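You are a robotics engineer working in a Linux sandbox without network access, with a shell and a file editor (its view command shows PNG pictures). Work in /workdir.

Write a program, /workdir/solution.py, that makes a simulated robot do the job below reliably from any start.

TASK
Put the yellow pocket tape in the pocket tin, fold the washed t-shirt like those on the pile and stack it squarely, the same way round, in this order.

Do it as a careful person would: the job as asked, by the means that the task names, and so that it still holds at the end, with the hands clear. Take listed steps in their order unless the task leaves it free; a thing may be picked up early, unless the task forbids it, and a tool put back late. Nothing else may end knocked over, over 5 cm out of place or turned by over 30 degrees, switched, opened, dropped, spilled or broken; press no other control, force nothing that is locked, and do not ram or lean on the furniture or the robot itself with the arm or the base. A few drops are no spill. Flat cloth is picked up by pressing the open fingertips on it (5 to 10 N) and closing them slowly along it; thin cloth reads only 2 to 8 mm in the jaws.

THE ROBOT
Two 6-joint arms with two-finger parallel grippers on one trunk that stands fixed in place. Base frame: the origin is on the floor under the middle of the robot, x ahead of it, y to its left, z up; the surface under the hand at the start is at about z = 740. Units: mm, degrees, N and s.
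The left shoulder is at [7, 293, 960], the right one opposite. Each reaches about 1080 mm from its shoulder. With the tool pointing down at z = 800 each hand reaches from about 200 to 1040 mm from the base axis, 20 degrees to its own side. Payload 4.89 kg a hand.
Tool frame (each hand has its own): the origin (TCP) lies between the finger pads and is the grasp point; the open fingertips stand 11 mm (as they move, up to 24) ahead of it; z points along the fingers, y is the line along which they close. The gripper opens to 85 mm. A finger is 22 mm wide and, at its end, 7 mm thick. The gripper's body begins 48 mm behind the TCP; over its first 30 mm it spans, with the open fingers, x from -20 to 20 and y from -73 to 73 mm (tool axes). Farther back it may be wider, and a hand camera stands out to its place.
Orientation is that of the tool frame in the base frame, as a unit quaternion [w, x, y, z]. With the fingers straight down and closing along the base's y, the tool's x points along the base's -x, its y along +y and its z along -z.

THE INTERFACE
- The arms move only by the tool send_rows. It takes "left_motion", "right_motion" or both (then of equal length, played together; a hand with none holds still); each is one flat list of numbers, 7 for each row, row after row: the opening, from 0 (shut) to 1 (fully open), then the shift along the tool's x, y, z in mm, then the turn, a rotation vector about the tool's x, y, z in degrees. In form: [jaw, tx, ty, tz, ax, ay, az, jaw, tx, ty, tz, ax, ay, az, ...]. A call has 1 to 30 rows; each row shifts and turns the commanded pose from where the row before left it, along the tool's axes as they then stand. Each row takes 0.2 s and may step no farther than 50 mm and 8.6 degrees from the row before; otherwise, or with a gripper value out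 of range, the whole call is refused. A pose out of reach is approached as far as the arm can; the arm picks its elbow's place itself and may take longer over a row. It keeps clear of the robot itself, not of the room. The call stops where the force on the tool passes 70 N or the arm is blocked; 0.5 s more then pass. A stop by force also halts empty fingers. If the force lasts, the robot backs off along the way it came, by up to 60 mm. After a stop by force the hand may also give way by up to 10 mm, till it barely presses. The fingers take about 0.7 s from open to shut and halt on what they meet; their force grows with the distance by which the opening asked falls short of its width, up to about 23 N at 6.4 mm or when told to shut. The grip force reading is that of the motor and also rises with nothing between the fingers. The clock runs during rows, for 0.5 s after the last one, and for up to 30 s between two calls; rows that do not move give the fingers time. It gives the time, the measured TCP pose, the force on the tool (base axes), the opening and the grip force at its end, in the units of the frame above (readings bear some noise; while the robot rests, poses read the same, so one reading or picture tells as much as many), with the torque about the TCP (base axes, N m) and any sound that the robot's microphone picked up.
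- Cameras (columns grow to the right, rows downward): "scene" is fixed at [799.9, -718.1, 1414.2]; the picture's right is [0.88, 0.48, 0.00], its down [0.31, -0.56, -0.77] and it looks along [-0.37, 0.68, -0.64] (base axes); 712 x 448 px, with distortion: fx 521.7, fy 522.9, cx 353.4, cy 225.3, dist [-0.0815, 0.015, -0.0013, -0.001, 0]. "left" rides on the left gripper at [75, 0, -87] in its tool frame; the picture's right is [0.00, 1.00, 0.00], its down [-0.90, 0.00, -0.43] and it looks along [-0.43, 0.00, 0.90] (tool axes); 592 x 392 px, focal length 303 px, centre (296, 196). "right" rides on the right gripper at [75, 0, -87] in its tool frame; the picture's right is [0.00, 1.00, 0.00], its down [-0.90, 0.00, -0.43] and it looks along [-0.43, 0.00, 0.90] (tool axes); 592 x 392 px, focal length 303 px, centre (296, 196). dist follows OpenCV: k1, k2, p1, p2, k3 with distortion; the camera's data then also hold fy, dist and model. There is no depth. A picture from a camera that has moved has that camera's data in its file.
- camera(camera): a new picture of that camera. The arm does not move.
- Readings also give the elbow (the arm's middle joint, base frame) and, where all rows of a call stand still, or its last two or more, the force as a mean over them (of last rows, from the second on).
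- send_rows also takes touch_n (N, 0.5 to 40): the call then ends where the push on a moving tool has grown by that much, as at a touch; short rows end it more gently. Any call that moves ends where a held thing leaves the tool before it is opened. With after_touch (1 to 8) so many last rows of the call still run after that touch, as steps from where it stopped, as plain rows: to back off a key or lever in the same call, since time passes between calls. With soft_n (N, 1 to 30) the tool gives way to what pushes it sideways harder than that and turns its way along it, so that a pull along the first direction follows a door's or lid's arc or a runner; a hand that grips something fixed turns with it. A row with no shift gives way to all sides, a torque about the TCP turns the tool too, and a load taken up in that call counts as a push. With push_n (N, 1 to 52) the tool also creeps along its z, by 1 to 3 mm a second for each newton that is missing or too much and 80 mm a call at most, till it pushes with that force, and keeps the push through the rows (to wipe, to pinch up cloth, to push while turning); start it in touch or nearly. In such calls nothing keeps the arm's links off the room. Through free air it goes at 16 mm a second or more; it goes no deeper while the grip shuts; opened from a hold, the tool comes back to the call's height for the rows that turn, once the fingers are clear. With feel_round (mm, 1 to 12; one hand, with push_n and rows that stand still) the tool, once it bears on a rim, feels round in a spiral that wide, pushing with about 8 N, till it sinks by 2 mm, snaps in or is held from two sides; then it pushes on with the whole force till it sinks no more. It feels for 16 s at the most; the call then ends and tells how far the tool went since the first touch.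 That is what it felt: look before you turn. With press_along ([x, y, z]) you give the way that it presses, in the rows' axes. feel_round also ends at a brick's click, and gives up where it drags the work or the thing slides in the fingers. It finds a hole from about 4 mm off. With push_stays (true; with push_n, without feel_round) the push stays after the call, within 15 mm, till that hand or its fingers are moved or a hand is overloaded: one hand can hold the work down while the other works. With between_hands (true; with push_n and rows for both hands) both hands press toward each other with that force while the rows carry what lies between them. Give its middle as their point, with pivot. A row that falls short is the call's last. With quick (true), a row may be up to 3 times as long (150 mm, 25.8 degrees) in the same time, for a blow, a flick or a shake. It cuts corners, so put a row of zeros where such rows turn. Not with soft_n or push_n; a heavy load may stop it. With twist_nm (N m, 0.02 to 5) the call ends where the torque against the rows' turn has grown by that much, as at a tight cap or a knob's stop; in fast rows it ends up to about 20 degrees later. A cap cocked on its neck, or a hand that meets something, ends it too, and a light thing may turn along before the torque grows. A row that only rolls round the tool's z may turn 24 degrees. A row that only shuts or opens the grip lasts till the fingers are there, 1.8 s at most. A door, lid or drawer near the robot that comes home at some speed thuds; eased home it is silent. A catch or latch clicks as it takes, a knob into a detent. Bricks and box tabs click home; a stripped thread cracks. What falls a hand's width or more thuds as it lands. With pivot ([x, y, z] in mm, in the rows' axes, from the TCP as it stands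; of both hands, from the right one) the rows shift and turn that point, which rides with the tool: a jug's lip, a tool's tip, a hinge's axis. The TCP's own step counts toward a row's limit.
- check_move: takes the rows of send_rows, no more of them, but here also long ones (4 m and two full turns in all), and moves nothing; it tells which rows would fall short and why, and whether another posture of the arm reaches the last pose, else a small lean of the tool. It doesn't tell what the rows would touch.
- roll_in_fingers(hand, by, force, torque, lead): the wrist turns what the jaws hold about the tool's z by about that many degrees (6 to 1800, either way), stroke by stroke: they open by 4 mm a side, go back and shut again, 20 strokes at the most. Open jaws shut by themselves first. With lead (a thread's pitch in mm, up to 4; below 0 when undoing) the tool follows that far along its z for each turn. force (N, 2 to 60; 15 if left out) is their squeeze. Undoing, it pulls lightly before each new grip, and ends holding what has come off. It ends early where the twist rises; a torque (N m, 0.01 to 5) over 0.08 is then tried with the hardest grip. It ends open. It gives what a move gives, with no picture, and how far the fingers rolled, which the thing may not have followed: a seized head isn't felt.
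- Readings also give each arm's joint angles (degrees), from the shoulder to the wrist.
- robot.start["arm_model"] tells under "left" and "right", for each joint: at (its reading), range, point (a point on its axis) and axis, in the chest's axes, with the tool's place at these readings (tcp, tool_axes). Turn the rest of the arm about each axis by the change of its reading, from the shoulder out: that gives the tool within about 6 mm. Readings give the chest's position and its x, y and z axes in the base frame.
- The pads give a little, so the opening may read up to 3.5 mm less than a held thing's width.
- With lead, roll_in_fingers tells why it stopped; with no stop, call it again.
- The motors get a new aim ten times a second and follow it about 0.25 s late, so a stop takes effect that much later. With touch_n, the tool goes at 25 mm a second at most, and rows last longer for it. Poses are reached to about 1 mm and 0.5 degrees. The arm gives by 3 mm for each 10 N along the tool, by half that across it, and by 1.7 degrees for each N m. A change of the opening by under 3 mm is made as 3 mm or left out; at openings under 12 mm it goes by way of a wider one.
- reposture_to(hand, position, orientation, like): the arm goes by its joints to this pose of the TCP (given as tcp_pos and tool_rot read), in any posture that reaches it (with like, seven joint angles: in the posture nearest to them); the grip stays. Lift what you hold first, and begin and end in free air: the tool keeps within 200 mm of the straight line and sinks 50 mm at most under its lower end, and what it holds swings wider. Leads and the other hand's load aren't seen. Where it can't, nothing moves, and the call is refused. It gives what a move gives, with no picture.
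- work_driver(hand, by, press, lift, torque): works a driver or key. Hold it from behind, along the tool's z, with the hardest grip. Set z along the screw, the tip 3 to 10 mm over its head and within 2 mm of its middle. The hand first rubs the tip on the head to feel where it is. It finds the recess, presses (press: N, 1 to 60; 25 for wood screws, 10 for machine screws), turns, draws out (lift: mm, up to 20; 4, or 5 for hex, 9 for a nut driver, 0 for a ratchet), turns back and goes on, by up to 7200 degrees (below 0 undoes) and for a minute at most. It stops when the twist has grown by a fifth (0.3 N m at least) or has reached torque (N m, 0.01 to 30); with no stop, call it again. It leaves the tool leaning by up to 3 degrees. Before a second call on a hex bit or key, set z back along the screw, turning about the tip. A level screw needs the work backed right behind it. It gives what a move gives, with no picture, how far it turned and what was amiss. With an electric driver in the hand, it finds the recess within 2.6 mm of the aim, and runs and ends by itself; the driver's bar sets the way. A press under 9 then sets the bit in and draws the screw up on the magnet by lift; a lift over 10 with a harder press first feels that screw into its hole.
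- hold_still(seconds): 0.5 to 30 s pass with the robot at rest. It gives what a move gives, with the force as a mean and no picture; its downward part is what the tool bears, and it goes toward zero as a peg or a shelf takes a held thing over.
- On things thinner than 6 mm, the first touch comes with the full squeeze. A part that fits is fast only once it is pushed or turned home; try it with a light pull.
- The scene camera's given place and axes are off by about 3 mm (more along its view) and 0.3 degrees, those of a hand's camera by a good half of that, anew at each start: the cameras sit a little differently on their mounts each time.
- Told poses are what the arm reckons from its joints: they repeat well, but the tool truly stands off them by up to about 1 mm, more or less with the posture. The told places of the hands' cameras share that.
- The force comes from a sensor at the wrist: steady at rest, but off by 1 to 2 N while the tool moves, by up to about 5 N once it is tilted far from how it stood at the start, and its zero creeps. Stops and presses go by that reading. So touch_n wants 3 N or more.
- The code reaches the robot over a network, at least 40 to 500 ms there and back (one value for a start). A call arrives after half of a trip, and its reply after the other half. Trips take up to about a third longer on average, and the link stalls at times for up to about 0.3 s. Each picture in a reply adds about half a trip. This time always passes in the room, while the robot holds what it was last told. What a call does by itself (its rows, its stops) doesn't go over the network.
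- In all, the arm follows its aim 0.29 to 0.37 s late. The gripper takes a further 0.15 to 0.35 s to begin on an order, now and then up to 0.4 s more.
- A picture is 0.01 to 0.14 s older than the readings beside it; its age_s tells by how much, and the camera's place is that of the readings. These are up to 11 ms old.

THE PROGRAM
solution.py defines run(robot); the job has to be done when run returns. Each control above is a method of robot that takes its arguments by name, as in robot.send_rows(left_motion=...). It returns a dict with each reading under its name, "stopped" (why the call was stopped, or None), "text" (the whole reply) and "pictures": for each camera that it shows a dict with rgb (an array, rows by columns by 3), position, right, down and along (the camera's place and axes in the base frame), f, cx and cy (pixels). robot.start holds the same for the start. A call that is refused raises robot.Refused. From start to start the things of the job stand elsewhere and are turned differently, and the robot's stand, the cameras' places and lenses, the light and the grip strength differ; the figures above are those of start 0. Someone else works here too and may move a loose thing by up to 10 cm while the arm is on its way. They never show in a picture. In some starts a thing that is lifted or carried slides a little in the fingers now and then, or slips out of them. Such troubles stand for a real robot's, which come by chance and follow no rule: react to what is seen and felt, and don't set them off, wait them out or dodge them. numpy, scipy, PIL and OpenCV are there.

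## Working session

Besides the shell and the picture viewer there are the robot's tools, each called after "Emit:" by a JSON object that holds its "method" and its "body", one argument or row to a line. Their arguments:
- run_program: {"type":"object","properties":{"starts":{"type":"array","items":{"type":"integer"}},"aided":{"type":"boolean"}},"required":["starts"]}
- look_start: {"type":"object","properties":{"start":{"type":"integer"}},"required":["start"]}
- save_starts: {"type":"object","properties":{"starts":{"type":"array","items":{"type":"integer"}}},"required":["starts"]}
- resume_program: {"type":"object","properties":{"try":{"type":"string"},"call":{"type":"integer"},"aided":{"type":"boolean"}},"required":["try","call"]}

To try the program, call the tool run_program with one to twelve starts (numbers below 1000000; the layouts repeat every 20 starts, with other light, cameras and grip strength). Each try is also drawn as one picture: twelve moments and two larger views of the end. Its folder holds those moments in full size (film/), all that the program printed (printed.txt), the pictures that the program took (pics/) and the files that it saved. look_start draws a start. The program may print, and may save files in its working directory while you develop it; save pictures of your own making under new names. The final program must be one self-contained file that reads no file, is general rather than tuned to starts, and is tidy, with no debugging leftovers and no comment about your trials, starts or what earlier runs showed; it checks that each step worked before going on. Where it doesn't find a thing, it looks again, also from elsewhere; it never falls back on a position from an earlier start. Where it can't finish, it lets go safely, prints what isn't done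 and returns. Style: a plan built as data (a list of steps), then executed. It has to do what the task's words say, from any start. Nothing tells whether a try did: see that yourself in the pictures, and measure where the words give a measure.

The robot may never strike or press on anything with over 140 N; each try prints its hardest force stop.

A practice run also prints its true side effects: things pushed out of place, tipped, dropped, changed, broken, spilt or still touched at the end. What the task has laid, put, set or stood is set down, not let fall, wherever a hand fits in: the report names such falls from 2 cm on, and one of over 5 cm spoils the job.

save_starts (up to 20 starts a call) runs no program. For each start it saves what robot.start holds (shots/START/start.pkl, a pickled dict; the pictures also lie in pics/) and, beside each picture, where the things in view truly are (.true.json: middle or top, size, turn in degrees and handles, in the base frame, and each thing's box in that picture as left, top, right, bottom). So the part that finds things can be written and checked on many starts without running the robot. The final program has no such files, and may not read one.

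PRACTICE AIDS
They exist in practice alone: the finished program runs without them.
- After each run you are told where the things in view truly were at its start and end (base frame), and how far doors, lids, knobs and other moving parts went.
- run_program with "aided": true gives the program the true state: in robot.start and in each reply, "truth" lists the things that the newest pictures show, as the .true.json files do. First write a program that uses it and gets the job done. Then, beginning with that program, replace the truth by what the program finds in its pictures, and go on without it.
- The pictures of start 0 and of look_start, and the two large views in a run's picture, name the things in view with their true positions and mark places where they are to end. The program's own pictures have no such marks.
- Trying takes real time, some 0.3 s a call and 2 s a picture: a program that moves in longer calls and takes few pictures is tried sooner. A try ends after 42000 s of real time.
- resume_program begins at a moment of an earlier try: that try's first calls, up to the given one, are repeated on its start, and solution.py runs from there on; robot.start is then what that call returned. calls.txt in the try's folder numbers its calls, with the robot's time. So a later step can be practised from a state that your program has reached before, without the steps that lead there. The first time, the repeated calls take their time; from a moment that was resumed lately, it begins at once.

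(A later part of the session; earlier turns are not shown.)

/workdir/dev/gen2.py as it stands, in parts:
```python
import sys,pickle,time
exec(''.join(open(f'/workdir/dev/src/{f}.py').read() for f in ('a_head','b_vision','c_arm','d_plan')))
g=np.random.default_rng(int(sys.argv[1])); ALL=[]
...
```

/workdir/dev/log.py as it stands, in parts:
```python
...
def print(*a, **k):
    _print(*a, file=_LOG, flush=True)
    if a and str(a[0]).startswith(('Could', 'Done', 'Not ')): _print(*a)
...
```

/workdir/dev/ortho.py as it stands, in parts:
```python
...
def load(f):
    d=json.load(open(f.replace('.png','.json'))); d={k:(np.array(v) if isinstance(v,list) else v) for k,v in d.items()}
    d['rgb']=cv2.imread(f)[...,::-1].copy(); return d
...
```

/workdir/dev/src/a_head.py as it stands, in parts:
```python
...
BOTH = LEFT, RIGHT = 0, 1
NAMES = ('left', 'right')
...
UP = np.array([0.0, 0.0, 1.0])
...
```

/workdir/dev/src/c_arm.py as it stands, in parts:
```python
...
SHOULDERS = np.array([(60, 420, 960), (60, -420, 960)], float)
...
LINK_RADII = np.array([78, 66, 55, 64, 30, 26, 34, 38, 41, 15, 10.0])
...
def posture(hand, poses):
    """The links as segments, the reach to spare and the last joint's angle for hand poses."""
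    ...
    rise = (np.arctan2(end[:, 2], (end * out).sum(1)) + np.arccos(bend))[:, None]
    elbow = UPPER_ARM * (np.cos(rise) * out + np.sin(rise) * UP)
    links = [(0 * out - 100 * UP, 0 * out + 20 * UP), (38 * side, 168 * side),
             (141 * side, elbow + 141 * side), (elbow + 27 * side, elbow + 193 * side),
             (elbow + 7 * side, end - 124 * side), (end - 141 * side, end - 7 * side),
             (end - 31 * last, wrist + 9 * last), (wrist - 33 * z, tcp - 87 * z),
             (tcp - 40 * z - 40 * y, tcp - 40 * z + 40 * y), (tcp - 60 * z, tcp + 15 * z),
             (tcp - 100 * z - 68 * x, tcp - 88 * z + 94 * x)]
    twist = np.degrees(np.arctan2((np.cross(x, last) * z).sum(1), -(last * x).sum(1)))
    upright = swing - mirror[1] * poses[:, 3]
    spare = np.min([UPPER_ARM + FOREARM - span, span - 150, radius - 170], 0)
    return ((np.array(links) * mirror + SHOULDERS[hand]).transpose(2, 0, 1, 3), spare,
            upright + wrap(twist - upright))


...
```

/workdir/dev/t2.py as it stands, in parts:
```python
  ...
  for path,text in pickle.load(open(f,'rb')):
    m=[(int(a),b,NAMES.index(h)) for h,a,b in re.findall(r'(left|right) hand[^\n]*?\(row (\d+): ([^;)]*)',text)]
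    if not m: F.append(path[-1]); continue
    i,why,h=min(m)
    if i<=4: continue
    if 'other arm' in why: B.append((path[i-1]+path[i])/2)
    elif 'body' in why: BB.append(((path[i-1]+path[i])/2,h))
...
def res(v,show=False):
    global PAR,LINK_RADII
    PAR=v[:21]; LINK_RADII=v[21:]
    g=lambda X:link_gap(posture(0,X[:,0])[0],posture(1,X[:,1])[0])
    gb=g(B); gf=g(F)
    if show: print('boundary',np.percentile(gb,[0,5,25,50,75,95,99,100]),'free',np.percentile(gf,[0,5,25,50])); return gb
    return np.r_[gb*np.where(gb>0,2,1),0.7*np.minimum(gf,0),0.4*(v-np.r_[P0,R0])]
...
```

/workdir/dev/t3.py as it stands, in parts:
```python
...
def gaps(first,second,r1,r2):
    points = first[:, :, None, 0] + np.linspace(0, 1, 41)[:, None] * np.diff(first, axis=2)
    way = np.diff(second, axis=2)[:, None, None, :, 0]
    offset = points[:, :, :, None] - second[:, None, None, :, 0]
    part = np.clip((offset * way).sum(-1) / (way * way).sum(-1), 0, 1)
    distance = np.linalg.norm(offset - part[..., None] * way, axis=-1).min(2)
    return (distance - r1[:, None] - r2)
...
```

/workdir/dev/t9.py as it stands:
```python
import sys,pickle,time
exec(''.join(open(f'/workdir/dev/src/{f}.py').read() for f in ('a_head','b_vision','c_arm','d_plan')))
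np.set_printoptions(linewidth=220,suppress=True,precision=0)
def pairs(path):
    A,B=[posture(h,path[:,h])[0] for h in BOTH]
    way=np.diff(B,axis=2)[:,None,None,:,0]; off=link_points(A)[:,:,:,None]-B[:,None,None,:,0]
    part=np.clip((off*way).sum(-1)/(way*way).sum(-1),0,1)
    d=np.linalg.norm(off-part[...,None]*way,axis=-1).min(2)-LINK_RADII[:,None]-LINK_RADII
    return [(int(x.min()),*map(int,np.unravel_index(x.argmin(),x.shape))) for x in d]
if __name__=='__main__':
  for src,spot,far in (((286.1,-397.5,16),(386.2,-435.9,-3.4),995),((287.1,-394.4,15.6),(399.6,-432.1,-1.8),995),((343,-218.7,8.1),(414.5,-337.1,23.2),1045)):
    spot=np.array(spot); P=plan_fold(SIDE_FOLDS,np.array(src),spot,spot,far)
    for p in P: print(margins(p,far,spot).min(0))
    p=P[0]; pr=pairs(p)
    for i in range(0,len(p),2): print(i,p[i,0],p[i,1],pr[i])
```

Emit:
{"method": "run_program", "body": {
  "starts": [1,2,3,4,5,6]
}}

```text
start 1: the program ran to its end; ended at 157 s after 601 calls; force stops 0; side effects: none; picture: runs/021_start1/film.png
truly, at the start (base frame, mm): yellow pocket tape middle [288.0, 157.0, 753.0], turned -133.0 degrees; pocket tin top [535.0, 206.0, 743.0], turned -91.0 degrees; washed orange crew t-shirt middle [605.0, -190.0, 742.0], its own corners (two of the hem, then the upper outer ends) [[238.0, 59.0, 742.0], [238.0, -439.0, 742.0], [787.0, -552.0, 741.0], [787.0, 172.0, 741.0]], the middle of its top edge [918.0, -190.0, 742.0], 100% lying open; pocket tin middle [535.0, 206.0, 754.0], turned -1.0 degrees
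truly, at the end (base frame, mm): yellow pocket tape middle [288.0, 157.0, 753.0], turned -133.0 degrees; pocket tin top [535.0, 206.0, 743.0], turned -91.0 degrees; washed orange crew t-shirt middle [605.0, -190.0, 742.0], its own corners (two of the hem, then the upper outer ends) [[238.0, 59.0, 742.0], [238.0, -439.0, 742.0], [787.0, -552.0, 741.0], [787.0, 172.0, 741.0]], the middle of its top edge [918.0, -190.0, 742.0], 100% lying open; folded orange crew t-shirt middle [458.0, -738.0, 789.0], turned -106.0 degrees; folded orange crew t-shirt middle [464.0, -745.0, 769.0], turned -105.0 degrees; folded orange crew t-shirt middle [470.0, -737.0, 749.0], turned -108.0 degrees; pocket tin middle [535.0, 206.0, 754.0], turned -1.0 degrees
Done 600

start 2: the program ran to its end; ended at 117 s after 601 calls; force stops 0; side effects: none; picture: runs/021_start2/film.png
truly, at the start (base frame, mm): yellow pocket tape middle [413.0, 112.0, 753.0], turned -76.0 degrees; pocket tin top [571.0, 213.0, 743.0], turned -98.0 degrees; washed orange crew t-shirt middle [655.0, -240.0, 742.0], its own corners (two of the hem, then the upper outer ends) [[288.0, 9.0, 742.0], [288.0, -489.0, 742.0], [837.0, -602.0, 741.0], [837.0, 122.0, 741.0]], the middle of its top edge [968.0, -240.0, 742.0], 100% lying open; pocket tin middle [571.0, 213.0, 754.0], turned -8.0 degrees
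truly, at the end (base frame, mm): yellow pocket tape middle [413.0, 112.0, 753.0], turned -76.0 degrees; pocket tin top [571.0, 213.0, 743.0], turned -98.0 degrees; washed orange crew t-shirt middle [655.0, -240.0, 742.0], its own corners (two of the hem, then the upper outer ends) [[288.0, 9.0, 742.0], [288.0, -489.0, 742.0], [837.0, -602.0, 741.0], [837.0, 122.0, 741.0]], the middle of its top edge [968.0, -240.0, 742.0], 100% lying open; folded orange crew t-shirt middle [561.0, -800.0, 789.0], turned -89.0 degrees; folded orange crew t-shirt middle [570.0, -803.0, 769.0], turned -88.0 degrees; folded orange crew t-shirt middle [577.0, -800.0, 749.0], turned -90.0 degrees; pocket tin middle [571.0, 213.0, 754.0], turned -8.0 degrees
Done 600

start 3: the program ran to its end; ended at 194 s after 601 calls; force stops 0; side effects: none; picture: runs/021_start3/film.png
truly, at the start (base frame, mm): yellow pocket tape middle [322.0, 275.0, 753.0], turned 62.0 degrees; pocket tin top [457.0, 156.0, 743.0], turned -64.0 degrees; washed orange crew t-shirt middle [605.0, -190.0, 742.0], its own corners (two of the hem, then the upper outer ends) [[238.0, 59.0, 742.0], [238.0, -439.0, 742.0], [788.0, -552.0, 741.0], [787.0, 172.0, 741.0]], the middle of its top edge [919.0, -190.0, 742.0], 100% lying open; pocket tin middle [457.0, 156.0, 754.0], turned 26.0 degrees
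truly, at the end (base frame, mm): yellow pocket tape middle [322.0, 275.0, 753.0], turned 62.0 degrees; pocket tin top [457.0, 156.0, 743.0], turned -64.0 degrees; washed orange crew t-shirt middle [605.0, -190.0, 742.0], its own corners (two of the hem, then the upper outer ends) [[238.0, 59.0, 742.0], [238.0, -439.0, 742.0], [788.0, -552.0, 741.0], [787.0, 172.0, 741.0]], the middle of its top edge [919.0, -190.0, 742.0], 100% lying open; folded orange crew t-shirt middle [448.0, -759.0, 789.0], turned -101.0 degrees; folded orange crew t-shirt middle [455.0, -772.0, 769.0], turned -100.0 degrees; folded orange crew t-shirt middle [461.0, -764.0, 749.0], turned -102.0 degrees; pocket tin middle [457.0, 156.0, 754.0], turned 26.0 degrees
Done 600

start 4: the program ran to its end; ended at 50 s after 601 calls; force stops 0; side effects: none; picture: runs/021_start4/film.png
truly, at the start (base frame, mm): yellow pocket tape middle [400.0, 119.0, 753.0], turned 66.0 degrees; pocket tin top [659.0, 160.0, 743.0], turned -73.0 degrees; washed orange crew t-shirt middle [705.0, -290.0, 742.0], its own corners (two of the hem, then the upper outer ends) [[338.0, -41.0, 742.0], [338.0, -539.0, 742.0], [888.0, -652.0, 741.0], [887.0, 72.0, 741.0]], the middle of its top edge [1019.0, -290.0, 742.0], 100% lying open; pocket tin middle [659.0, 160.0, 754.0], turned 17.0 degrees
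truly, at the end (base frame, mm): yellow pocket tape middle [400.0, 119.0, 753.0], turned 66.0 degrees; pocket tin top [659.0, 160.0, 743.0], turned -73.0 degrees; washed orange crew t-shirt middle [705.0, -290.0, 742.0], its own corners (two of the hem, then the upper outer ends) [[338.0, -41.0, 742.0], [338.0, -539.0, 742.0], [888.0, -652.0, 741.0], [887.0, 72.0, 741.0]], the middle of its top edge [1019.0, -290.0, 742.0], 100% lying open; folded orange crew t-shirt middle [541.0, -856.0, 789.0], turned -89.0 degrees; folded orange crew t-shirt middle [550.0, -858.0, 769.0], turned -88.0 degrees; folded orange crew t-shirt middle [557.0, -855.0, 749.0], turned -91.0 degrees; pocket tin middle [659.0, 160.0, 754.0], turned 17.0 degrees
Done 600

start 5: the program ran to its end; ended at 159 s after 601 calls; force stops 0; side effects: none; picture: runs/021_start5/film.png
truly, at the start (base frame, mm): yellow pocket tape middle [292.0, 149.0, 753.0], turned 56.0 degrees; pocket tin top [521.0, 225.0, 743.0], turned -98.0 degrees; washed orange crew t-shirt middle [605.0, -190.0, 742.0], its own corners (two of the hem, then the upper outer ends) [[238.0, 59.0, 742.0], [238.0, -439.0, 742.0], [787.0, -552.0, 741.0], [787.0, 172.0, 741.0]], the middle of its top edge [918.0, -190.0, 742.0], 100% lying open; pocket tin middle [521.0, 225.0, 754.0], turned -8.0 degrees
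truly, at the end (base frame, mm): yellow pocket tape middle [292.0, 149.0, 753.0], turned 56.0 degrees; pocket tin top [521.0, 225.0, 743.0], turned -98.0 degrees; washed orange crew t-shirt middle [605.0, -190.0, 742.0], its own corners (two of the hem, then the upper outer ends) [[238.0, 59.0, 742.0], [238.0, -439.0, 742.0], [787.0, -552.0, 741.0], [787.0, 172.0, 741.0]], the middle of its top edge [918.0, -190.0, 742.0], 100% lying open; folded orange crew t-shirt middle [480.0, -746.0, 789.0], turned -106.0 degrees; folded orange crew t-shirt middle [486.0, -753.0, 769.0], turned -105.0 degrees; folded orange crew t-shirt middle [492.0, -746.0, 749.0], turned -107.0 degrees; pocket tin middle [521.0, 225.0, 754.0], turned -8.0 degrees
Done 600

start 6: the program ran to its end; ended at 68 s after 601 calls; force stops 0; side effects: none; picture: runs/021_start6/film.png
truly, at the start (base frame, mm): yellow pocket tape middle [337.0, 211.0, 753.0], turned 11.0 degrees; pocket tin top [566.0, 151.0, 743.0], turned -115.0 degrees; washed orange crew t-shirt middle [655.0, -240.0, 742.0], its own corners (two of the hem, then the upper outer ends) [[288.0, 9.0, 742.0], [288.0, -489.0, 742.0], [837.0, -602.0, 741.0], [837.0, 122.0, 741.0]], the middle of its top edge [968.0, -240.0, 742.0], 100% lying open; pocket tin middle [566.0, 151.0, 754.0], turned -25.0 degrees
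truly, at the end (base frame, mm): yellow pocket tape middle [337.0, 211.0, 753.0], turned 11.0 degrees; pocket tin top [566.0, 151.0, 743.0], turned -115.0 degrees; washed orange crew t-shirt middle [655.0, -240.0, 742.0], its own corners (two of the hem, then the upper outer ends) [[288.0, 9.0, 742.0], [288.0, -489.0, 742.0], [837.0, -602.0, 741.0], [837.0, 122.0, 741.0]], the middle of its top edge [968.0, -240.0, 742.0], 100% lying open; folded orange crew t-shirt middle [587.0, -823.0, 789.0], turned -94.0 degrees; folded orange crew t-shirt middle [597.0, -832.0, 769.0], turned -93.0 degrees; folded orange crew t-shirt middle [602.0, -830.0, 749.0], turned -96.0 degrees; pocket tin middle [566.0, 151.0, 754.0], turned -25.0 degrees
Done 600
```

```bash
cd /workdir/dev; cat > t10.py <<'E'
import pickle,re,collections,glob
exec(open('t9.py').read().split("if __name__")[0])
B=[];F=[];W=collections.Counter(); Q=[]; OLD=[]
for f in sorted(glob.glob('/workdir/runs/0[12]*_start*/gaps.pkl')):
  for path,text in pickle.load(open(f,'rb')):
    m=[(int(a),b,NAMES.index(h)) for h,a,b in re.findall(r'(left|right) hand[^\n]*?\(row (\d+): ([^;)]*)',text)]
    new='021' in f
    if not m: F.append(path[-1]); W['free',new]+=1; continue
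    i,why,h=min(m); W[why,i<=4,new]+=1
    if i<=4: continue
    if 'other arm' in why: B.append((path[i-1]+path[i])/2); Q.append(path[4]); OLD.append(not new)
B=np.array(B);F=np.array(F);Q=np.array(Q);OLD=np.array(OLD); print(W)
pickle.dump((B,F,Q,OLD),open('bound2.pkl','wb'))
P=np.array(pairs(B[~OLD])); print(np.percentile(P[:,0],[0,1,5,25,50,75,95,99,100]))
by=collections.defaultdict(list)
for g,a,b in P: by[a,b].append(g)
for k in sorted(by): print(k,len(by[k]),np.percentile(by[k],[0,5,25,50,75,95,100]))
E
OMP_NUM_THREADS=1 python t10.py
```

```text
Counter({('free', True): 2783, ('free', False): 1208, ('the arm would meet the other arm', False, True): 809, ('the arm would meet the other arm', False, False): 478, ("the arm would meet the robot's body", True, False): 105, ("the arm would meet the robot's body", False, False): 75, ('the arm would meet the other arm', True, True): 7, ('joint 6 at its end (1 is at the shoulder', False, False): 3, ("the arm would meet the robot's body", True, True): 1})
[-44. -22. -15.  -8.  -3.   5.  29.  40.  44.]
(np.int64(4), np.int64(6)) 24 [32. 32. 35. 38. 40. 43. 44.]
(np.int64(5), np.int64(6)) 8 [16. 17. 21. 30. 34. 39. 40.]
(np.int64(6), np.int64(1)) 3 [ 4.  4.  4.  4.  8. 12. 13.]
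(np.int64(6), np.int64(2)) 166 [-17. -13.  -9.  -5.  -1.  20.  32.]
(np.int64(6), np.int64(3)) 48 [-22. -11.  -5.   5.  16.  25.  29.]
(np.int64(6), np.int64(4)) 13 [-1. -0.  1.  5.  7. 15. 21.]
(np.int64(6), np.int64(6)) 70 [-16. -13. -10.  -4.   0.   3.   7.]
(np.int64(6), np.int64(7)) 1 [2. 2. 2. 2. 2. 2. 2.]
(np.int64(7), np.int64(2)) 51 [-20. -16. -10.  -8.  -4.  18.  28.]
(np.int64(7), np.int64(3)) 23 [-24.   0.   4.  12.  20.  27.  29.]
(np.int64(7), np.int64(4)) 58 [-7. -2.  2.  6. 13. 33. 43.]
(np.int64(7), np.int64(6)) 219 [-22. -14.  -8.  -4.   0.  14.  34.]
(np.int64(7), np.int64(7)) 2 [-9. -9. -8. -8. -8. -7. -7.]
(np.int64(7), np.int64(10)) 2 [-13. -12. -10.  -6.  -2.   0.   1.]
(np.int64(8), np.int64(3)) 13 [-26. -24. -21. -15. -13.  -8.  -8.]
(np.int64(8), np.int64(4)) 2 [6. 6. 7. 8. 8. 9. 9.]
(np.int64(8), np.int64(6)) 12 [-27. -21. -13.  -6.   0.  22.  26.]
(np.int64(8), np.int64(10)) 1 [-44. -44. -44. -44. -44. -44. -44.]
(np.int64(10), np.int64(0)) 2 [-1. -1. -1. -1. -1. -1. -1.]
(np.int64(10), np.int64(1)) 7 [-6. -3.  4.  5. 12. 14. 14.]
(np.int64(10), np.int64(2)) 16 [-16. -12.  -5.   2.  16.  30.  32.]
(np.int64(10), np.int64(3)) 52 [-24. -22. -14.  -2.  12.  21.  31.]
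(np.int64(10), np.int64(6)) 15 [-20. -19.  -6.   0.   4.  16.  20.]
(np.int64(10), np.int64(10)) 1 [-2. -2. -2. -2. -2. -2. -2.]
```

```bash
cd /workdir/dev; cat > t11.py <<'E'
import pickle,sys,collections
src=''.join(open(f'/workdir/dev/src/{f}.py').read() for f in ('a_head','b_vision','c_arm'))
src=src.replace("    twist = np.degrees(np.arctan2((np.cross(x, last)","""    global FR
    nrm=lambda v:v/np.linalg.norm(v,axis=1,keepdims=True); U=0*out+UP; ua=nrm(elbow); fa=nrm(end-134*side-elbow)
    FR=np.array([(0*out,out,side,U),(0*out,ua,side,np.cross(ua,side)),(elbow,fa,side,np.cross(fa,side)),(end,last,side,np.cross(last,side)),(wrist,last,z,np.cross(last,z)),(tcp,x,y,z)])*mirror; FR[:,0]+=SHOULDERS[hand]
    twist = np.degrees(np.arctan2((np.cross(x, last)""")
exec(src)
np.set_printoptions(linewidth=200,suppress=True,precision=0)
B,F,Q,OLD=pickle.load(open('bound2.pkl','rb')); X=np.concatenate([B,F,Q]); nb=len(B)
FRS=[]
for h in BOTH: posture(h,X[:,h]); FRS.append(FR)
# frame, start, end, radius
L0=[(0,(0,0,-100),(0,0,20),70),(1,(0,38,0),(0,158,0),66),(1,(0,138,0),(400,138,0),55),(2,(0,27,0),(0,150,0),60),(2,(10,7,0),(390,7,0),42),
    (3,(0,-147,0),(0,-7,0),42),(4,(-110,0,0),(10,0,0),42),(4,(0,-20,0),(0,60,0),42),(5,(0,0,-150),(0,0,-90),40),(5,(0,-40,-40),(0,40,-40),41),(5,(0,0,-60),(0,0,15),15),(5,(-60,0,-100),(94,0,-88),12)]
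K=np.array([l[0] for l in L0]); V0=np.array([[*l[1],*l[2],l[3]] for l in L0],float); n=len(L0)
def segs(V,h,idx,c):
    f=FRS[h][K[c],:,idx]; return f[:,0]+np.einsum('nk,nkj->nj',V[c,:3],f[:,1:]),f[:,0]+np.einsum('nk,nkj->nj',V[c,3:6],f[:,1:])
def dist(p,q,r,s):
    d1,d2,w=q-p,s-r,p-r; dot=lambda a,b:(a*b).sum(-1); a,e,f,c,b=dot(d1,d1),dot(d2,d2),dot(d2,w),dot(d1,w),dot(d1,d2)
    u=np.clip((b*f-c*e)/np.maximum(a*e-b*b,1e-9),0,1); t=np.clip((b*u+f)/e,0,1); u=np.clip((b*t-c)/a,0,1)
    return np.linalg.norm(w+u[:,None]*d1-t[:,None]*d2,axis=1)
def G(VL,VR,I,A,C): return dist(*segs(VL,0,I,A),*segs(VR,1,I,C))-VL[A,6]-VR[C,6]
I,A,C=[a.ravel() for a in np.mgrid[:len(X),:n,:n]]
g=G(V0,V0,I,A,C); gm=g.reshape(len(X),-1).min(1); keep=(g<gm[I]+60)&((gm[I]<60)|(I<nb)); I,A,C=I[keep],A[keep],C[keep]; st=np.r_[0,np.flatnonzero(np.diff(I))+1]; ids=I[st]; isb=ids<nb; print(len(I),len(ids))
ASYM=int(sys.argv[1])
def split(v): v=v.reshape(-1,n,7); return (v[0]+v[-1]*ASYM,v[0]-v[-1]*ASYM)
v0=np.r_[V0.ravel(),np.zeros(n*7*ASYM)]
def res(v,show=False):
    g=G(*split(v),I,A,C); m=np.minimum.reduceat(g,st)
    if show:
        print('boundary',np.percentile(m[isb],[0,1,5,25,50,75,95,99,100]),'free',np.percentile(m[~isb],[0,.2,1,5,25,50]))
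        by=collections.defaultdict(list)
        for s,e,b in zip(st,np.r_[st[1:],len(I)],isb):
            j=s+g[s:e].argmin()
            if b: by[int(A[j]),int(C[j])].append(g[j])
        for k in sorted(by):
            if len(by[k])>4: print(k,len(by[k]),np.percentile(by[k],[0,25,50,75,100]))
    return np.r_[np.where(isb,m,np.minimum(m,0)),0.15*(v-v0)]
res(v0,1)
r=least_squares(res,v0,x_scale=10,jac=lambda v:np.array([(res(v+.3*e)-r0)/.3 for r0 in [res(v)] for e in np.eye(len(v))]).T,max_nfev=40); res(r.x,1); print(r.x.reshape(-1,n,7)); pickle.dump(r.x,open(f'fit{ASYM}.pkl','wb'))
E
time (OMP_NUM_THREADS=1 python t11.py 0 > o0.txt & OMP_NUM_THREADS=1 python t11.py 1 > o1.txt; wait); cat o0.txt; tail -n 55 o1.txt
```

```text
45304 5594
boundary [-48. -21. -15.  -8.  -0.  11.  30.  38.  46.] free [-84. -78. -70. -59. -41. -27.]
(5, 6) 43 [ 6. 18. 21. 25. 34.]
(6, 1) 16 [-13.   2.   9.  14.  23.]
(6, 2) 253 [-27. -12.  -8.   6.  45.]
(6, 3) 62 [-4. 16. 24. 30. 35.]
(6, 4) 47 [-23. -14.  -9.   0.  26.]
(6, 6) 168 [-28.  -9.  -5.  -2.  20.]
(6, 7) 38 [-18.  -7.  -1.   3.  12.]
(6, 8) 13 [-10.  -5.   4.   6.   8.]
(6, 9) 19 [-10.  -6.  -3.   9.  21.]
(6, 11) 7 [-10.  -3.  -0.   6.   7.]
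(7, 1) 17 [-10.  -6.   1.   5.  11.]
(7, 2) 101 [-18.  -6.  -4.  11.  39.]
(7, 3) 42 [ 3. 21. 26. 33. 46.]
(7, 4) 38 [-15.  -6.  -4.   3.  27.]
(7, 6) 126 [-14.  -3.   1.   5.  14.]
(7, 7) 6 [-8. -5. -1. -1.  1.]
(8, 1) 7 [-2.  1.  8. 13. 14.]
(8, 6) 18 [-6.  3.  6.  9. 24.]
(9, 1) 34 [-15.  -2.   6.   8.  26.]
(9, 2) 28 [-21.  -7.   6.  14.  46.]
(9, 3) 23 [-17.   2.  11.  23.  41.]
(9, 6) 11 [-17.  -6.  -4.   4.  21.]
(11, 1) 21 [-8. -2.  3.  5. 13.]
(11, 2) 27 [-17.  -1.  12.  19.  39.]
(11, 3) 49 [-13.   0.   7.  17.  45.]
(11, 6) 17 [-10.  -5.   3.   9.  18.]
(11, 11) 6 [-14.  -7.  -3.   2.   5.]
boundary [-12.  -9.  -7.  -2.   2.   8.  20.  30.  48.] free [-12. -10.  -8.  -5.  -2.   3.]
(4, 6) 5 [-5. -5.  3.  4.  7.]
(4, 7) 5 [-5. -4.  2.  8. 34.]
(5, 6) 58 [-4. -1.  3.  7. 23.]
(6, 1) 29 [-11.  -5.   3.  14.  20.]
(6, 2) 214 [-8. -5.  0.  7. 36.]
(6, 3) 66 [-8. -3.  3. 10. 35.]
(6, 4) 64 [-6. -4.  1.  9. 25.]
(6, 5) 19 [-3. -0.  3.  7. 15.]
(6, 6) 69 [-5. -1.  2.  7. 34.]
(6, 7) 14 [-4. -2. -1.  7. 13.]
(6, 8) 21 [-4. -1.  3.  6. 17.]
(6, 9) 14 [-5. -2.  8. 14. 18.]
(6, 11) 7 [-4.  0.  3.  5. 13.]
(7, 1) 19 [-12.  -8.  -3.   7.  19.]
(7, 2) 70 [-8. -4.  3.  8. 48.]
(7, 3) 35 [-9. -1.  4. 10. 36.]
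(7, 4) 67 [-6. -2.  2.  9. 26.]
(7, 6) 83 [-5. -1.  4. 10. 27.]
(7, 11) 5 [ 2.  4.  7. 11. 15.]
(8, 1) 20 [-10.  -5.  -0.   5.  14.]
(8, 2) 25 [-8. -1.  6. 10. 19.]
(8, 3) 7 [-5. -4.  1.  7. 26.]
(8, 4) 17 [-5. -2. -0.  5. 15.]
(8, 6) 42 [-5. -2.  1.  5. 15.]
(8, 11) 23 [-3. -1.  2.  7. 23.]
(9, 1) 5 [-2.  4.  7.  8. 12.]
(9, 2) 21 [-8. -0.  3.  8. 20.]
(9, 3) 13 [-9. -2.  4. 14. 21.]
(9, 4) 10 [-6. -3.  0.  6. 32.]
(9, 6) 13 [-5.  0.  4.  7. 26.]
(9, 11) 19 [-4. -2.  0.  3. 12.]
(10, 1) 14 [-12.  -3.   2.  10.  36.]
(10, 3) 7 [-4.  6. 14. 16. 18.]
(11, 1) 28 [-12.  -5.   1.   9.  21.]
(11, 2) 26 [-7. -1.  3. 16. 35.]
(11, 3) 29 [-7.  0.  3.  7. 25.]
(11, 4) 5 [-5.  1.  3. 12. 18.]
(11, 6) 11 [-4. -3.  1.  4. 20.]
(11, 7) 6 [-2. -1.  0.  2.  2.]
(11, 8) 9 [-4.  1.  3.  7. 26.]
(11, 9) 11 [-4. -2.  3.  8. 16.]
(11, 11) 29 [-3. -0.  5.  8. 15.]
[[[  -3.    5.  -97.  -14.  -46.  -10.   10.]
  [  28.   40.  106.   53.  330.  -38.   10.]
  [ -81.  178.  -52.  416.  211.  -20.    6.]
  [  -7.  154.   83.   74.  267.  -87.    7.]
  [  31.  141.  -60.  375.   35.    1.    3.]
  [ 144. -177.  -24.  -39.  -55.   88.    3.]
  [-312.   11.   41.  141.  -19.   -1.    2.]
  [ -46. -125.    2.   63.  145.   -2.    2.]
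  [ -34.   93. -201.   67. -119.  -81.    3.]
  [ -22. -168.  -42.   -4.  134. -101.    3.]
  [-102.  -73.  -70.   19.   61.   27.    4.]
  [-191.  -29. -129.  250.   32. -112.    2.]]]
(6, 8) 28 [-5. -3.  1.  7. 17.]
(6, 9) 11 [-5. -1.  4.  9. 31.]
(7, 1) 9 [-7. -6.  3. 10. 17.]
(7, 2) 97 [-10.  -2.   5.  13.  39.]
(7, 3) 29 [-9. -1.  3.  6. 31.]
(7, 4) 68 [-5. -3.  0.  3. 27.]
(7, 5) 17 [-3. -1.  0.  5. 18.]
(7, 6) 63 [-4. -2.  0.  5. 21.]
(7, 11) 5 [-3.  0.  3.  8. 11.]
(8, 1) 15 [-14.  -2.   0.   6.  28.]
(8, 2) 26 [-10.  -4.   4.  12.  43.]
(8, 3) 21 [-9. -1.  1.  8. 27.]
(8, 4) 21 [-5.  0.  3. 11. 24.]
(8, 5) 12 [-4.  1.  2.  9. 21.]
(8, 6) 37 [-4. -1.  1.  3. 11.]
(8, 11) 10 [-4. -1.  1.  2.  8.]
(9, 0) 5 [-7. -6.  0.  3.  7.]
(9, 1) 11 [-12.  -1.   4.   8.  17.]
(9, 2) 25 [-9. -2.  3. 11. 23.]
(9, 3) 16 [-10.  -6.   4.  15.  38.]
(9, 6) 8 [-2. -1.  1.  3. 19.]
(9, 11) 14 [-5. -4. -1.  6. 11.]
(10, 2) 5 [ 2.  4.  6. 11. 15.]
(11, 1) 12 [-11.  -6.  -1.   5.  12.]
(11, 2) 42 [-8. -5.  4. 13. 50.]
(11, 3) 22 [-7. -0.  2.  7. 21.]
(11, 6) 9 [-3. -1.  2.  3. 11.]
(11, 8) 14 [-3. -2.  1.  6. 19.]
(11, 9) 21 [-6. -3.  1.  6. 15.]
(11, 11) 25 [-1.  3.  4.  6. 20.]
[[[ -48.   27.  -42.  -27.   16.   45.   26.]
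  [ -29.   59.   31.   83.  198.   14.    8.]
  [ -56.  233.   42.  400.  270.  115.   42.]
  [  17.   81.   40.  101.  273.   40.   -8.]
  [   2.   98.   -2.  422.   34.  -12.    2.]
  [  87. -174.  -12.  -37.   52.   38.    2.]
  [-309.   17.   25.  159.   -9.   -9.    2.]
  [ -43. -247.   -6.   49.  126.   12.    2.]
  [ -63.  -45. -183.   14.   43. -101.    3.]
  [ -26.  -78.  -13.   -7.  161.  -90.    5.]
  [  -0.  -17.  -78.  -40.   -7.   45.    2.]
  [-174.  -44. -130.  235.   21.  -81.    1.]]

 [[  48.  -24.  -55.   27.  -15.  -25.   44.]
  [  29.  -18.  -10.   10.  -20.   31.   35.]
  [  63.  119.  137.  -38.   38.   96.   75.]
  [   6.  -65.   41.    3.  -21.  146.   26.]
  [ -31.   30.   61.   29.    2.   16.   40.]
  [  96.   -7.  -12.   39.  -80.   16.   41.]
  [ -47.  -31.   53.   14.   29.    1.   40.]
  [  32.   42.   41.  -16.  -13.    7.   41.]
  [  43. -102.   61.   33.   88.  -21.   40.]
  [   3.  -67.  -31.    6.   27.   78.   40.]
  [  38.  -20.  -15.   10.  -26.   37.   42.]
  [ -13.   17.    9.    3.   14.   -4.   40.]]]
real	5m28.380s
user	5m56.722s
sys	0m1.521s
```

```bash
cd /workdir/dev; cat > t12.py <<'E'
import pickle,re,collections,glob
exec(open('t9.py').read().split("if __name__")[0])
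D=pickle.load(open('/workdir/runs/021_start1/gaps.pkl','rb'))
for path,text in D[:45]:
    p=pairs(path[4:]); d=path[-1]-path[4]
    print([p[i][0] for i in (0,5,10,15,20,26)],p[-1][1:],np.linalg.norm(d[:,:3],axis=1),re.sub(r'\s+',' ',text)[:330])
E
OMP_NUM_THREADS=1 python t12.py
```

```text
[47, 30, 13, -3, -19, -37] (6, 2) [18. 60.] every row is in reach
[52, 51, 30, 8, -12, -34] (6, 3) [15. 59.] right hand would fall short: row 24, 25, 26, 27, 28, 29, 30 (row 24: the arm would meet the other arm; short by 4.0 mm and 2.0 degrees; another posture of the arm reaches the last pose)
[68, 46, 25, 4, -15, -38] (6, 6) [11. 40.] every row is in reach
[51, 37, 6, -22, -46, -47] (6, 6) [37. 39.] every row is in reach
[58, 56, 49, 26, 2, -25] (7, 6) [20. 67.] every row is in reach
[50, 40, 18, -3, -26, -52] (7, 4) [ 24. 115.] every row is in reach
[57, 46, 28, 10, -5, -23] (6, 6) [ 9. 26.] every row is in reach
[65, 33, 3, -22, -40, -43] (7, 6) [88. 90.] every row is in reach
[60, 45, 20, -4, -28, -51] (4, 6) [58. 33.] every row is in reach
[89, 68, 46, 22, -6, -40] (7, 2) [72. 87.] every row is in reach
[48, 37, 22, 13, -1, -22] (6, 7) [41. 66.] right hand would fall short: row 23 (row 23: the arm would meet the other arm; short by 4.0 mm and 1.0 degrees; another posture of the arm reaches the last pose)
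[49, 37, 24, 10, -3, -20] (6, 2) [56. 63.] every row is in reach
[58, 34, 3, -23, -42, -52] (6, 6) [47. 46.] right hand would fall short: row 17, 18, 19, 20, 21, 22, 23, 24, 25, 26, 27, 28, 29, 30 (row 17: the arm would meet the other arm; short by 4.0 mm and 2.0 degrees; another posture of the arm reaches the last pose)
[50, 43, 25, 3, -11, -26] (6, 2) [72. 51.] every row is in reach
[48, 62, 41, 19, -1, -23] (10, 3) [39. 31.] every row is in reach
[58, 41, 22, 4, -12, -32] (6, 4) [36. 73.] every row is in reach
[48, 32, 15, -1, -17, -36] (10, 1) [52. 55.] every row is in reach
[52, 9, -32, -60, -63, -51] (7, 6) [49. 51.] every row is in reach
[80, 53, 24, -2, -25, -48] (7, 2) [88. 63.] every row is in reach
[59, 43, 27, 11, -4, -24] (6, 3) [45. 34.] every row is in reach
[56, 43, 25, 9, -7, -25] (4, 6) [17. 12.] every row is in reach
[73, 51, 24, 1, -15, -21] (7, 2) [61. 54.] every row is in reach
[69, 53, 33, 13, -7, -32] (6, 2) [70. 62.] every row is in reach
[78, 56, 34, 12, -9, -35] (7, 6) [ 7. 40.] every row is in reach
[64, 53, 34, 15, -3, -26] (10, 1) [87. 11.] every row is in reach
[53, 36, 20, 4, -10, -31] (5, 6) [30. 27.] every row is in reach
[50, 46, 30, 11, -6, -27] (7, 6) [10. 30.] every row is in reach
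[48, 32, 17, 1, -14, -31] (7, 6) [44. 57.] every row is in reach
[52, 58, 31, 6, -13, -34] (7, 6) [13. 38.] every row is in reach
[60, 63, 38, 12, -14, -47] (6, 2) [71. 38.] left hand would fall short: row 24 (row 24: the arm would meet the other arm; short by 6.0 mm and 2.0 degrees; no clear posture reaches the last pose from here)
[92, 71, 48, 23, -2, -35] (10, 3) [29. 50.] every row is in reach
[78, 52, 28, 6, -13, -39] (7, 6) [44. 24.] every row is in reach
[54, 25, -3, -29, -49, -54] (6, 3) [40. 32.] every row is in reach
[56, 64, 29, -2, -27, -24] (7, 6) [52. 79.] every row is in reach
[50, 31, 9, -10, -25, -30] (7, 6) [67. 36.] every row is in reach
[49, 27, 5, -16, -36, -50] (7, 4) [104.  43.] left hand would fall short: row 14 (row 14: the arm would meet the other arm; short by 4.0 mm and 0.0 degrees; no clear posture reaches the last pose from here; it does with the tool turned by [-14.0, 6.0, 0.0] degrees about the base axes)
[50, 18, -4, -12, -1, -41] (7, 4) [38. 61.] every row is in reach
[92, 74, 51, 27, 4, -24] (6, 3) [19. 36.] every row is in reach
[66, 52, 40, 18, -2, -25] (7, 4) [130.  45.] left hand would fall short: row 21 (row 21: the arm would meet the other arm; short by 4.0 mm and 0.0 degrees; no clear posture reaches the last pose from here; it does with the tool turned by [-13.0, 7.0, 1.0] degrees about the base axes)
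[71, 51, 32, 12, -6, -29] (6, 6) [22. 65.] every row is in reach
[53, 34, 17, 2, -8, -21] (10, 6) [40. 79.] every row is in reach
[53, 36, 18, 1, -13, -25] (7, 6) [14. 31.] every row is in reach
[64, 52, 37, 20, 0, -25] (6, 2) [43. 34.] every row is in reach
[55, 42, 28, 11, -8, -34] (10, 3) [16. 74.] right hand would fall short: row 23, 24, 25, 26, 27, 28, 29, 30 (row 23: the arm would meet the other arm; short by 3.0 mm and 1.0 degrees; another posture of the arm reaches the last pose)
[49, 26, 3, -18, -38, -52] (7, 6) [40. 20.] every row is in reach
```

```bash
cd /workdir/dev; cat > t13.py <<'E'
import pickle,re,collections,glob
exec(open('t9.py').read().split("if __name__")[0])
Bd=[];Fr=[];H=[]
for f in sorted(glob.glob('/workdir/runs/0[12]*_start*/gaps.pkl')):
  for path,text in pickle.load(open(f,'rb')):
    m=[(int(a),b,NAMES.index(h)) for h,a,b in re.findall(r'(left|right) hand[^\n]*?\(row (\d+): ([^;)]*)',text)]
    if not m: Fr+=list(path[30:8:-3]); continue
    i,why,h=min(m)
    if i<=4 or 'other arm' not in why: continue
    short=float(re.search(r'row %d: [^;]*; short by ([\d.]+)'%i,text).group(1))
    Bd.append((path[i-1]+path[i])/2); H.append((h,i,short)); Fr+=list(path[i-3:4:-3])[:3]
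Bd=np.array(Bd);Fr=np.array(Fr);H=np.array(H); pickle.dump((Bd,Fr,H),open('bound3.pkl','wb')); print(len(Bd),len(Fr),np.bincount(H[:,0].astype(int)),np.percentile(H[:,2],[0,25,50,75,95,100]))
def near(X):
    A,B=[posture(h,X[:,h])[0] for h in BOTH]; dot=lambda a,b:(a*b).sum(-1)
    p,q,r,s=A[:,:,None,0],A[:,:,None,1],B[:,None,:,0],B[:,None,:,1]
    d1,d2,w=q-p,s-r,p-r; a,e,f,c,b=dot(d1,d1),dot(d2,d2),dot(d2,w),dot(d1,w),dot(d1,d2)
    u=np.clip((b*f-c*e)/np.maximum(a*e-b*b,1e-9),0,1); t=np.clip((b*u+f)/e,0,1); u=np.clip((b*t-c)/a,0,1)
    d=np.linalg.norm(w+u[...,None]*d1-t[...,None]*d2,axis=-1); g=(d-LINK_RADII[:,None]-LINK_RADII).reshape(len(X),-1); j=g.argmin(1); k=np.arange(len(X))
    return j,u.reshape(len(X),-1)[k,j],t.reshape(len(X),-1)[k,j],d.reshape(len(X),-1)[k,j]
b=near(Bd); f=near(Fr)
import matplotlib; matplotlib.use('Agg'); import matplotlib.pyplot as plt
top=[k for k,_ in collections.Counter(b[0]).most_common(8)]
fig,ax=plt.subplots(4,4,figsize=(18,14)); ax=ax.ravel()
for n,k in enumerate(top):
    for c in (1,2):
        a=ax[2*n+c-1]; s=f[0]==k; a.plot(f[c][s],f[3][s],'g.',ms=2); s=b[0]==k; a.scatter(b[c][s],b[3][s],c=np.where(H[s,0],'r','b'),s=9,zorder=3); a.set_title(f'L{k//11} R{k%11} along '+'LR'[c-1])
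plt.tight_layout(); plt.savefig('a.png',dpi=80)
E
OMP_NUM_THREADS=1 python t13.py
```

```text
1287 35721 [862 425] [ 1.  3.  4.  5.  7. 10.]Traceback (most recent call last):
  File "/workdir/dev/t13.py", line 21, in <module>
    import matplotlib; matplotlib.use('Agg'); import matplotlib.pyplot as plt
    ^^^^^^^^^^^^^^^^^
ModuleNotFoundError: No module named 'matplotlib'
```

```bash
cd /workdir/dev; python - <<'E'
s=open('t13.py').read(); s=s[:s.index('import matplotlib')]+'''
top=[k for k,_ in collections.Counter(b[0]).most_common(8)]
im=np.full((4*300,4*400,3),255,np.uint8)
for n,k in enumerate(top):
    for c in (1,2):
        q=2*n+c-1; ox,oy=q%4*400+30,q//4*300+280
        P=lambda u,d:(int(ox+350*u),int(oy-1.6*d))
        for d in range(0,161,20): cv2.line(im,P(0,d),P(1,d),(220,220,220)); cv2.putText(im,str(d),(ox-28,P(0,d)[1]),0,.35,(0,0,0))
        s=(f[0]==k)&(f[3]<160)
        for u,d in zip(f[c][s],f[3][s]): cv2.circle(im,P(u,d),1,(0,190,0),-1)
        s=b[0]==k
        for u,d,h in zip(b[c][s],b[3][s],H[s,0]): cv2.circle(im,P(u,d),2,(0,0,255) if h else (255,0,0),-1)
        cv2.putText(im,f'L{k//11} R{k%11} along '+'LR'[c-1],(ox+100,oy-260),0,.5,(0,0,0))
cv2.imwrite('a.png',im)
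'''
open('t13.py','w').write(s)
E
OMP_NUM_THREADS=1 python t13.py
```

```text
1287 35721 [862 425] [ 1.  3.  4.  5.  7. 10.]
```

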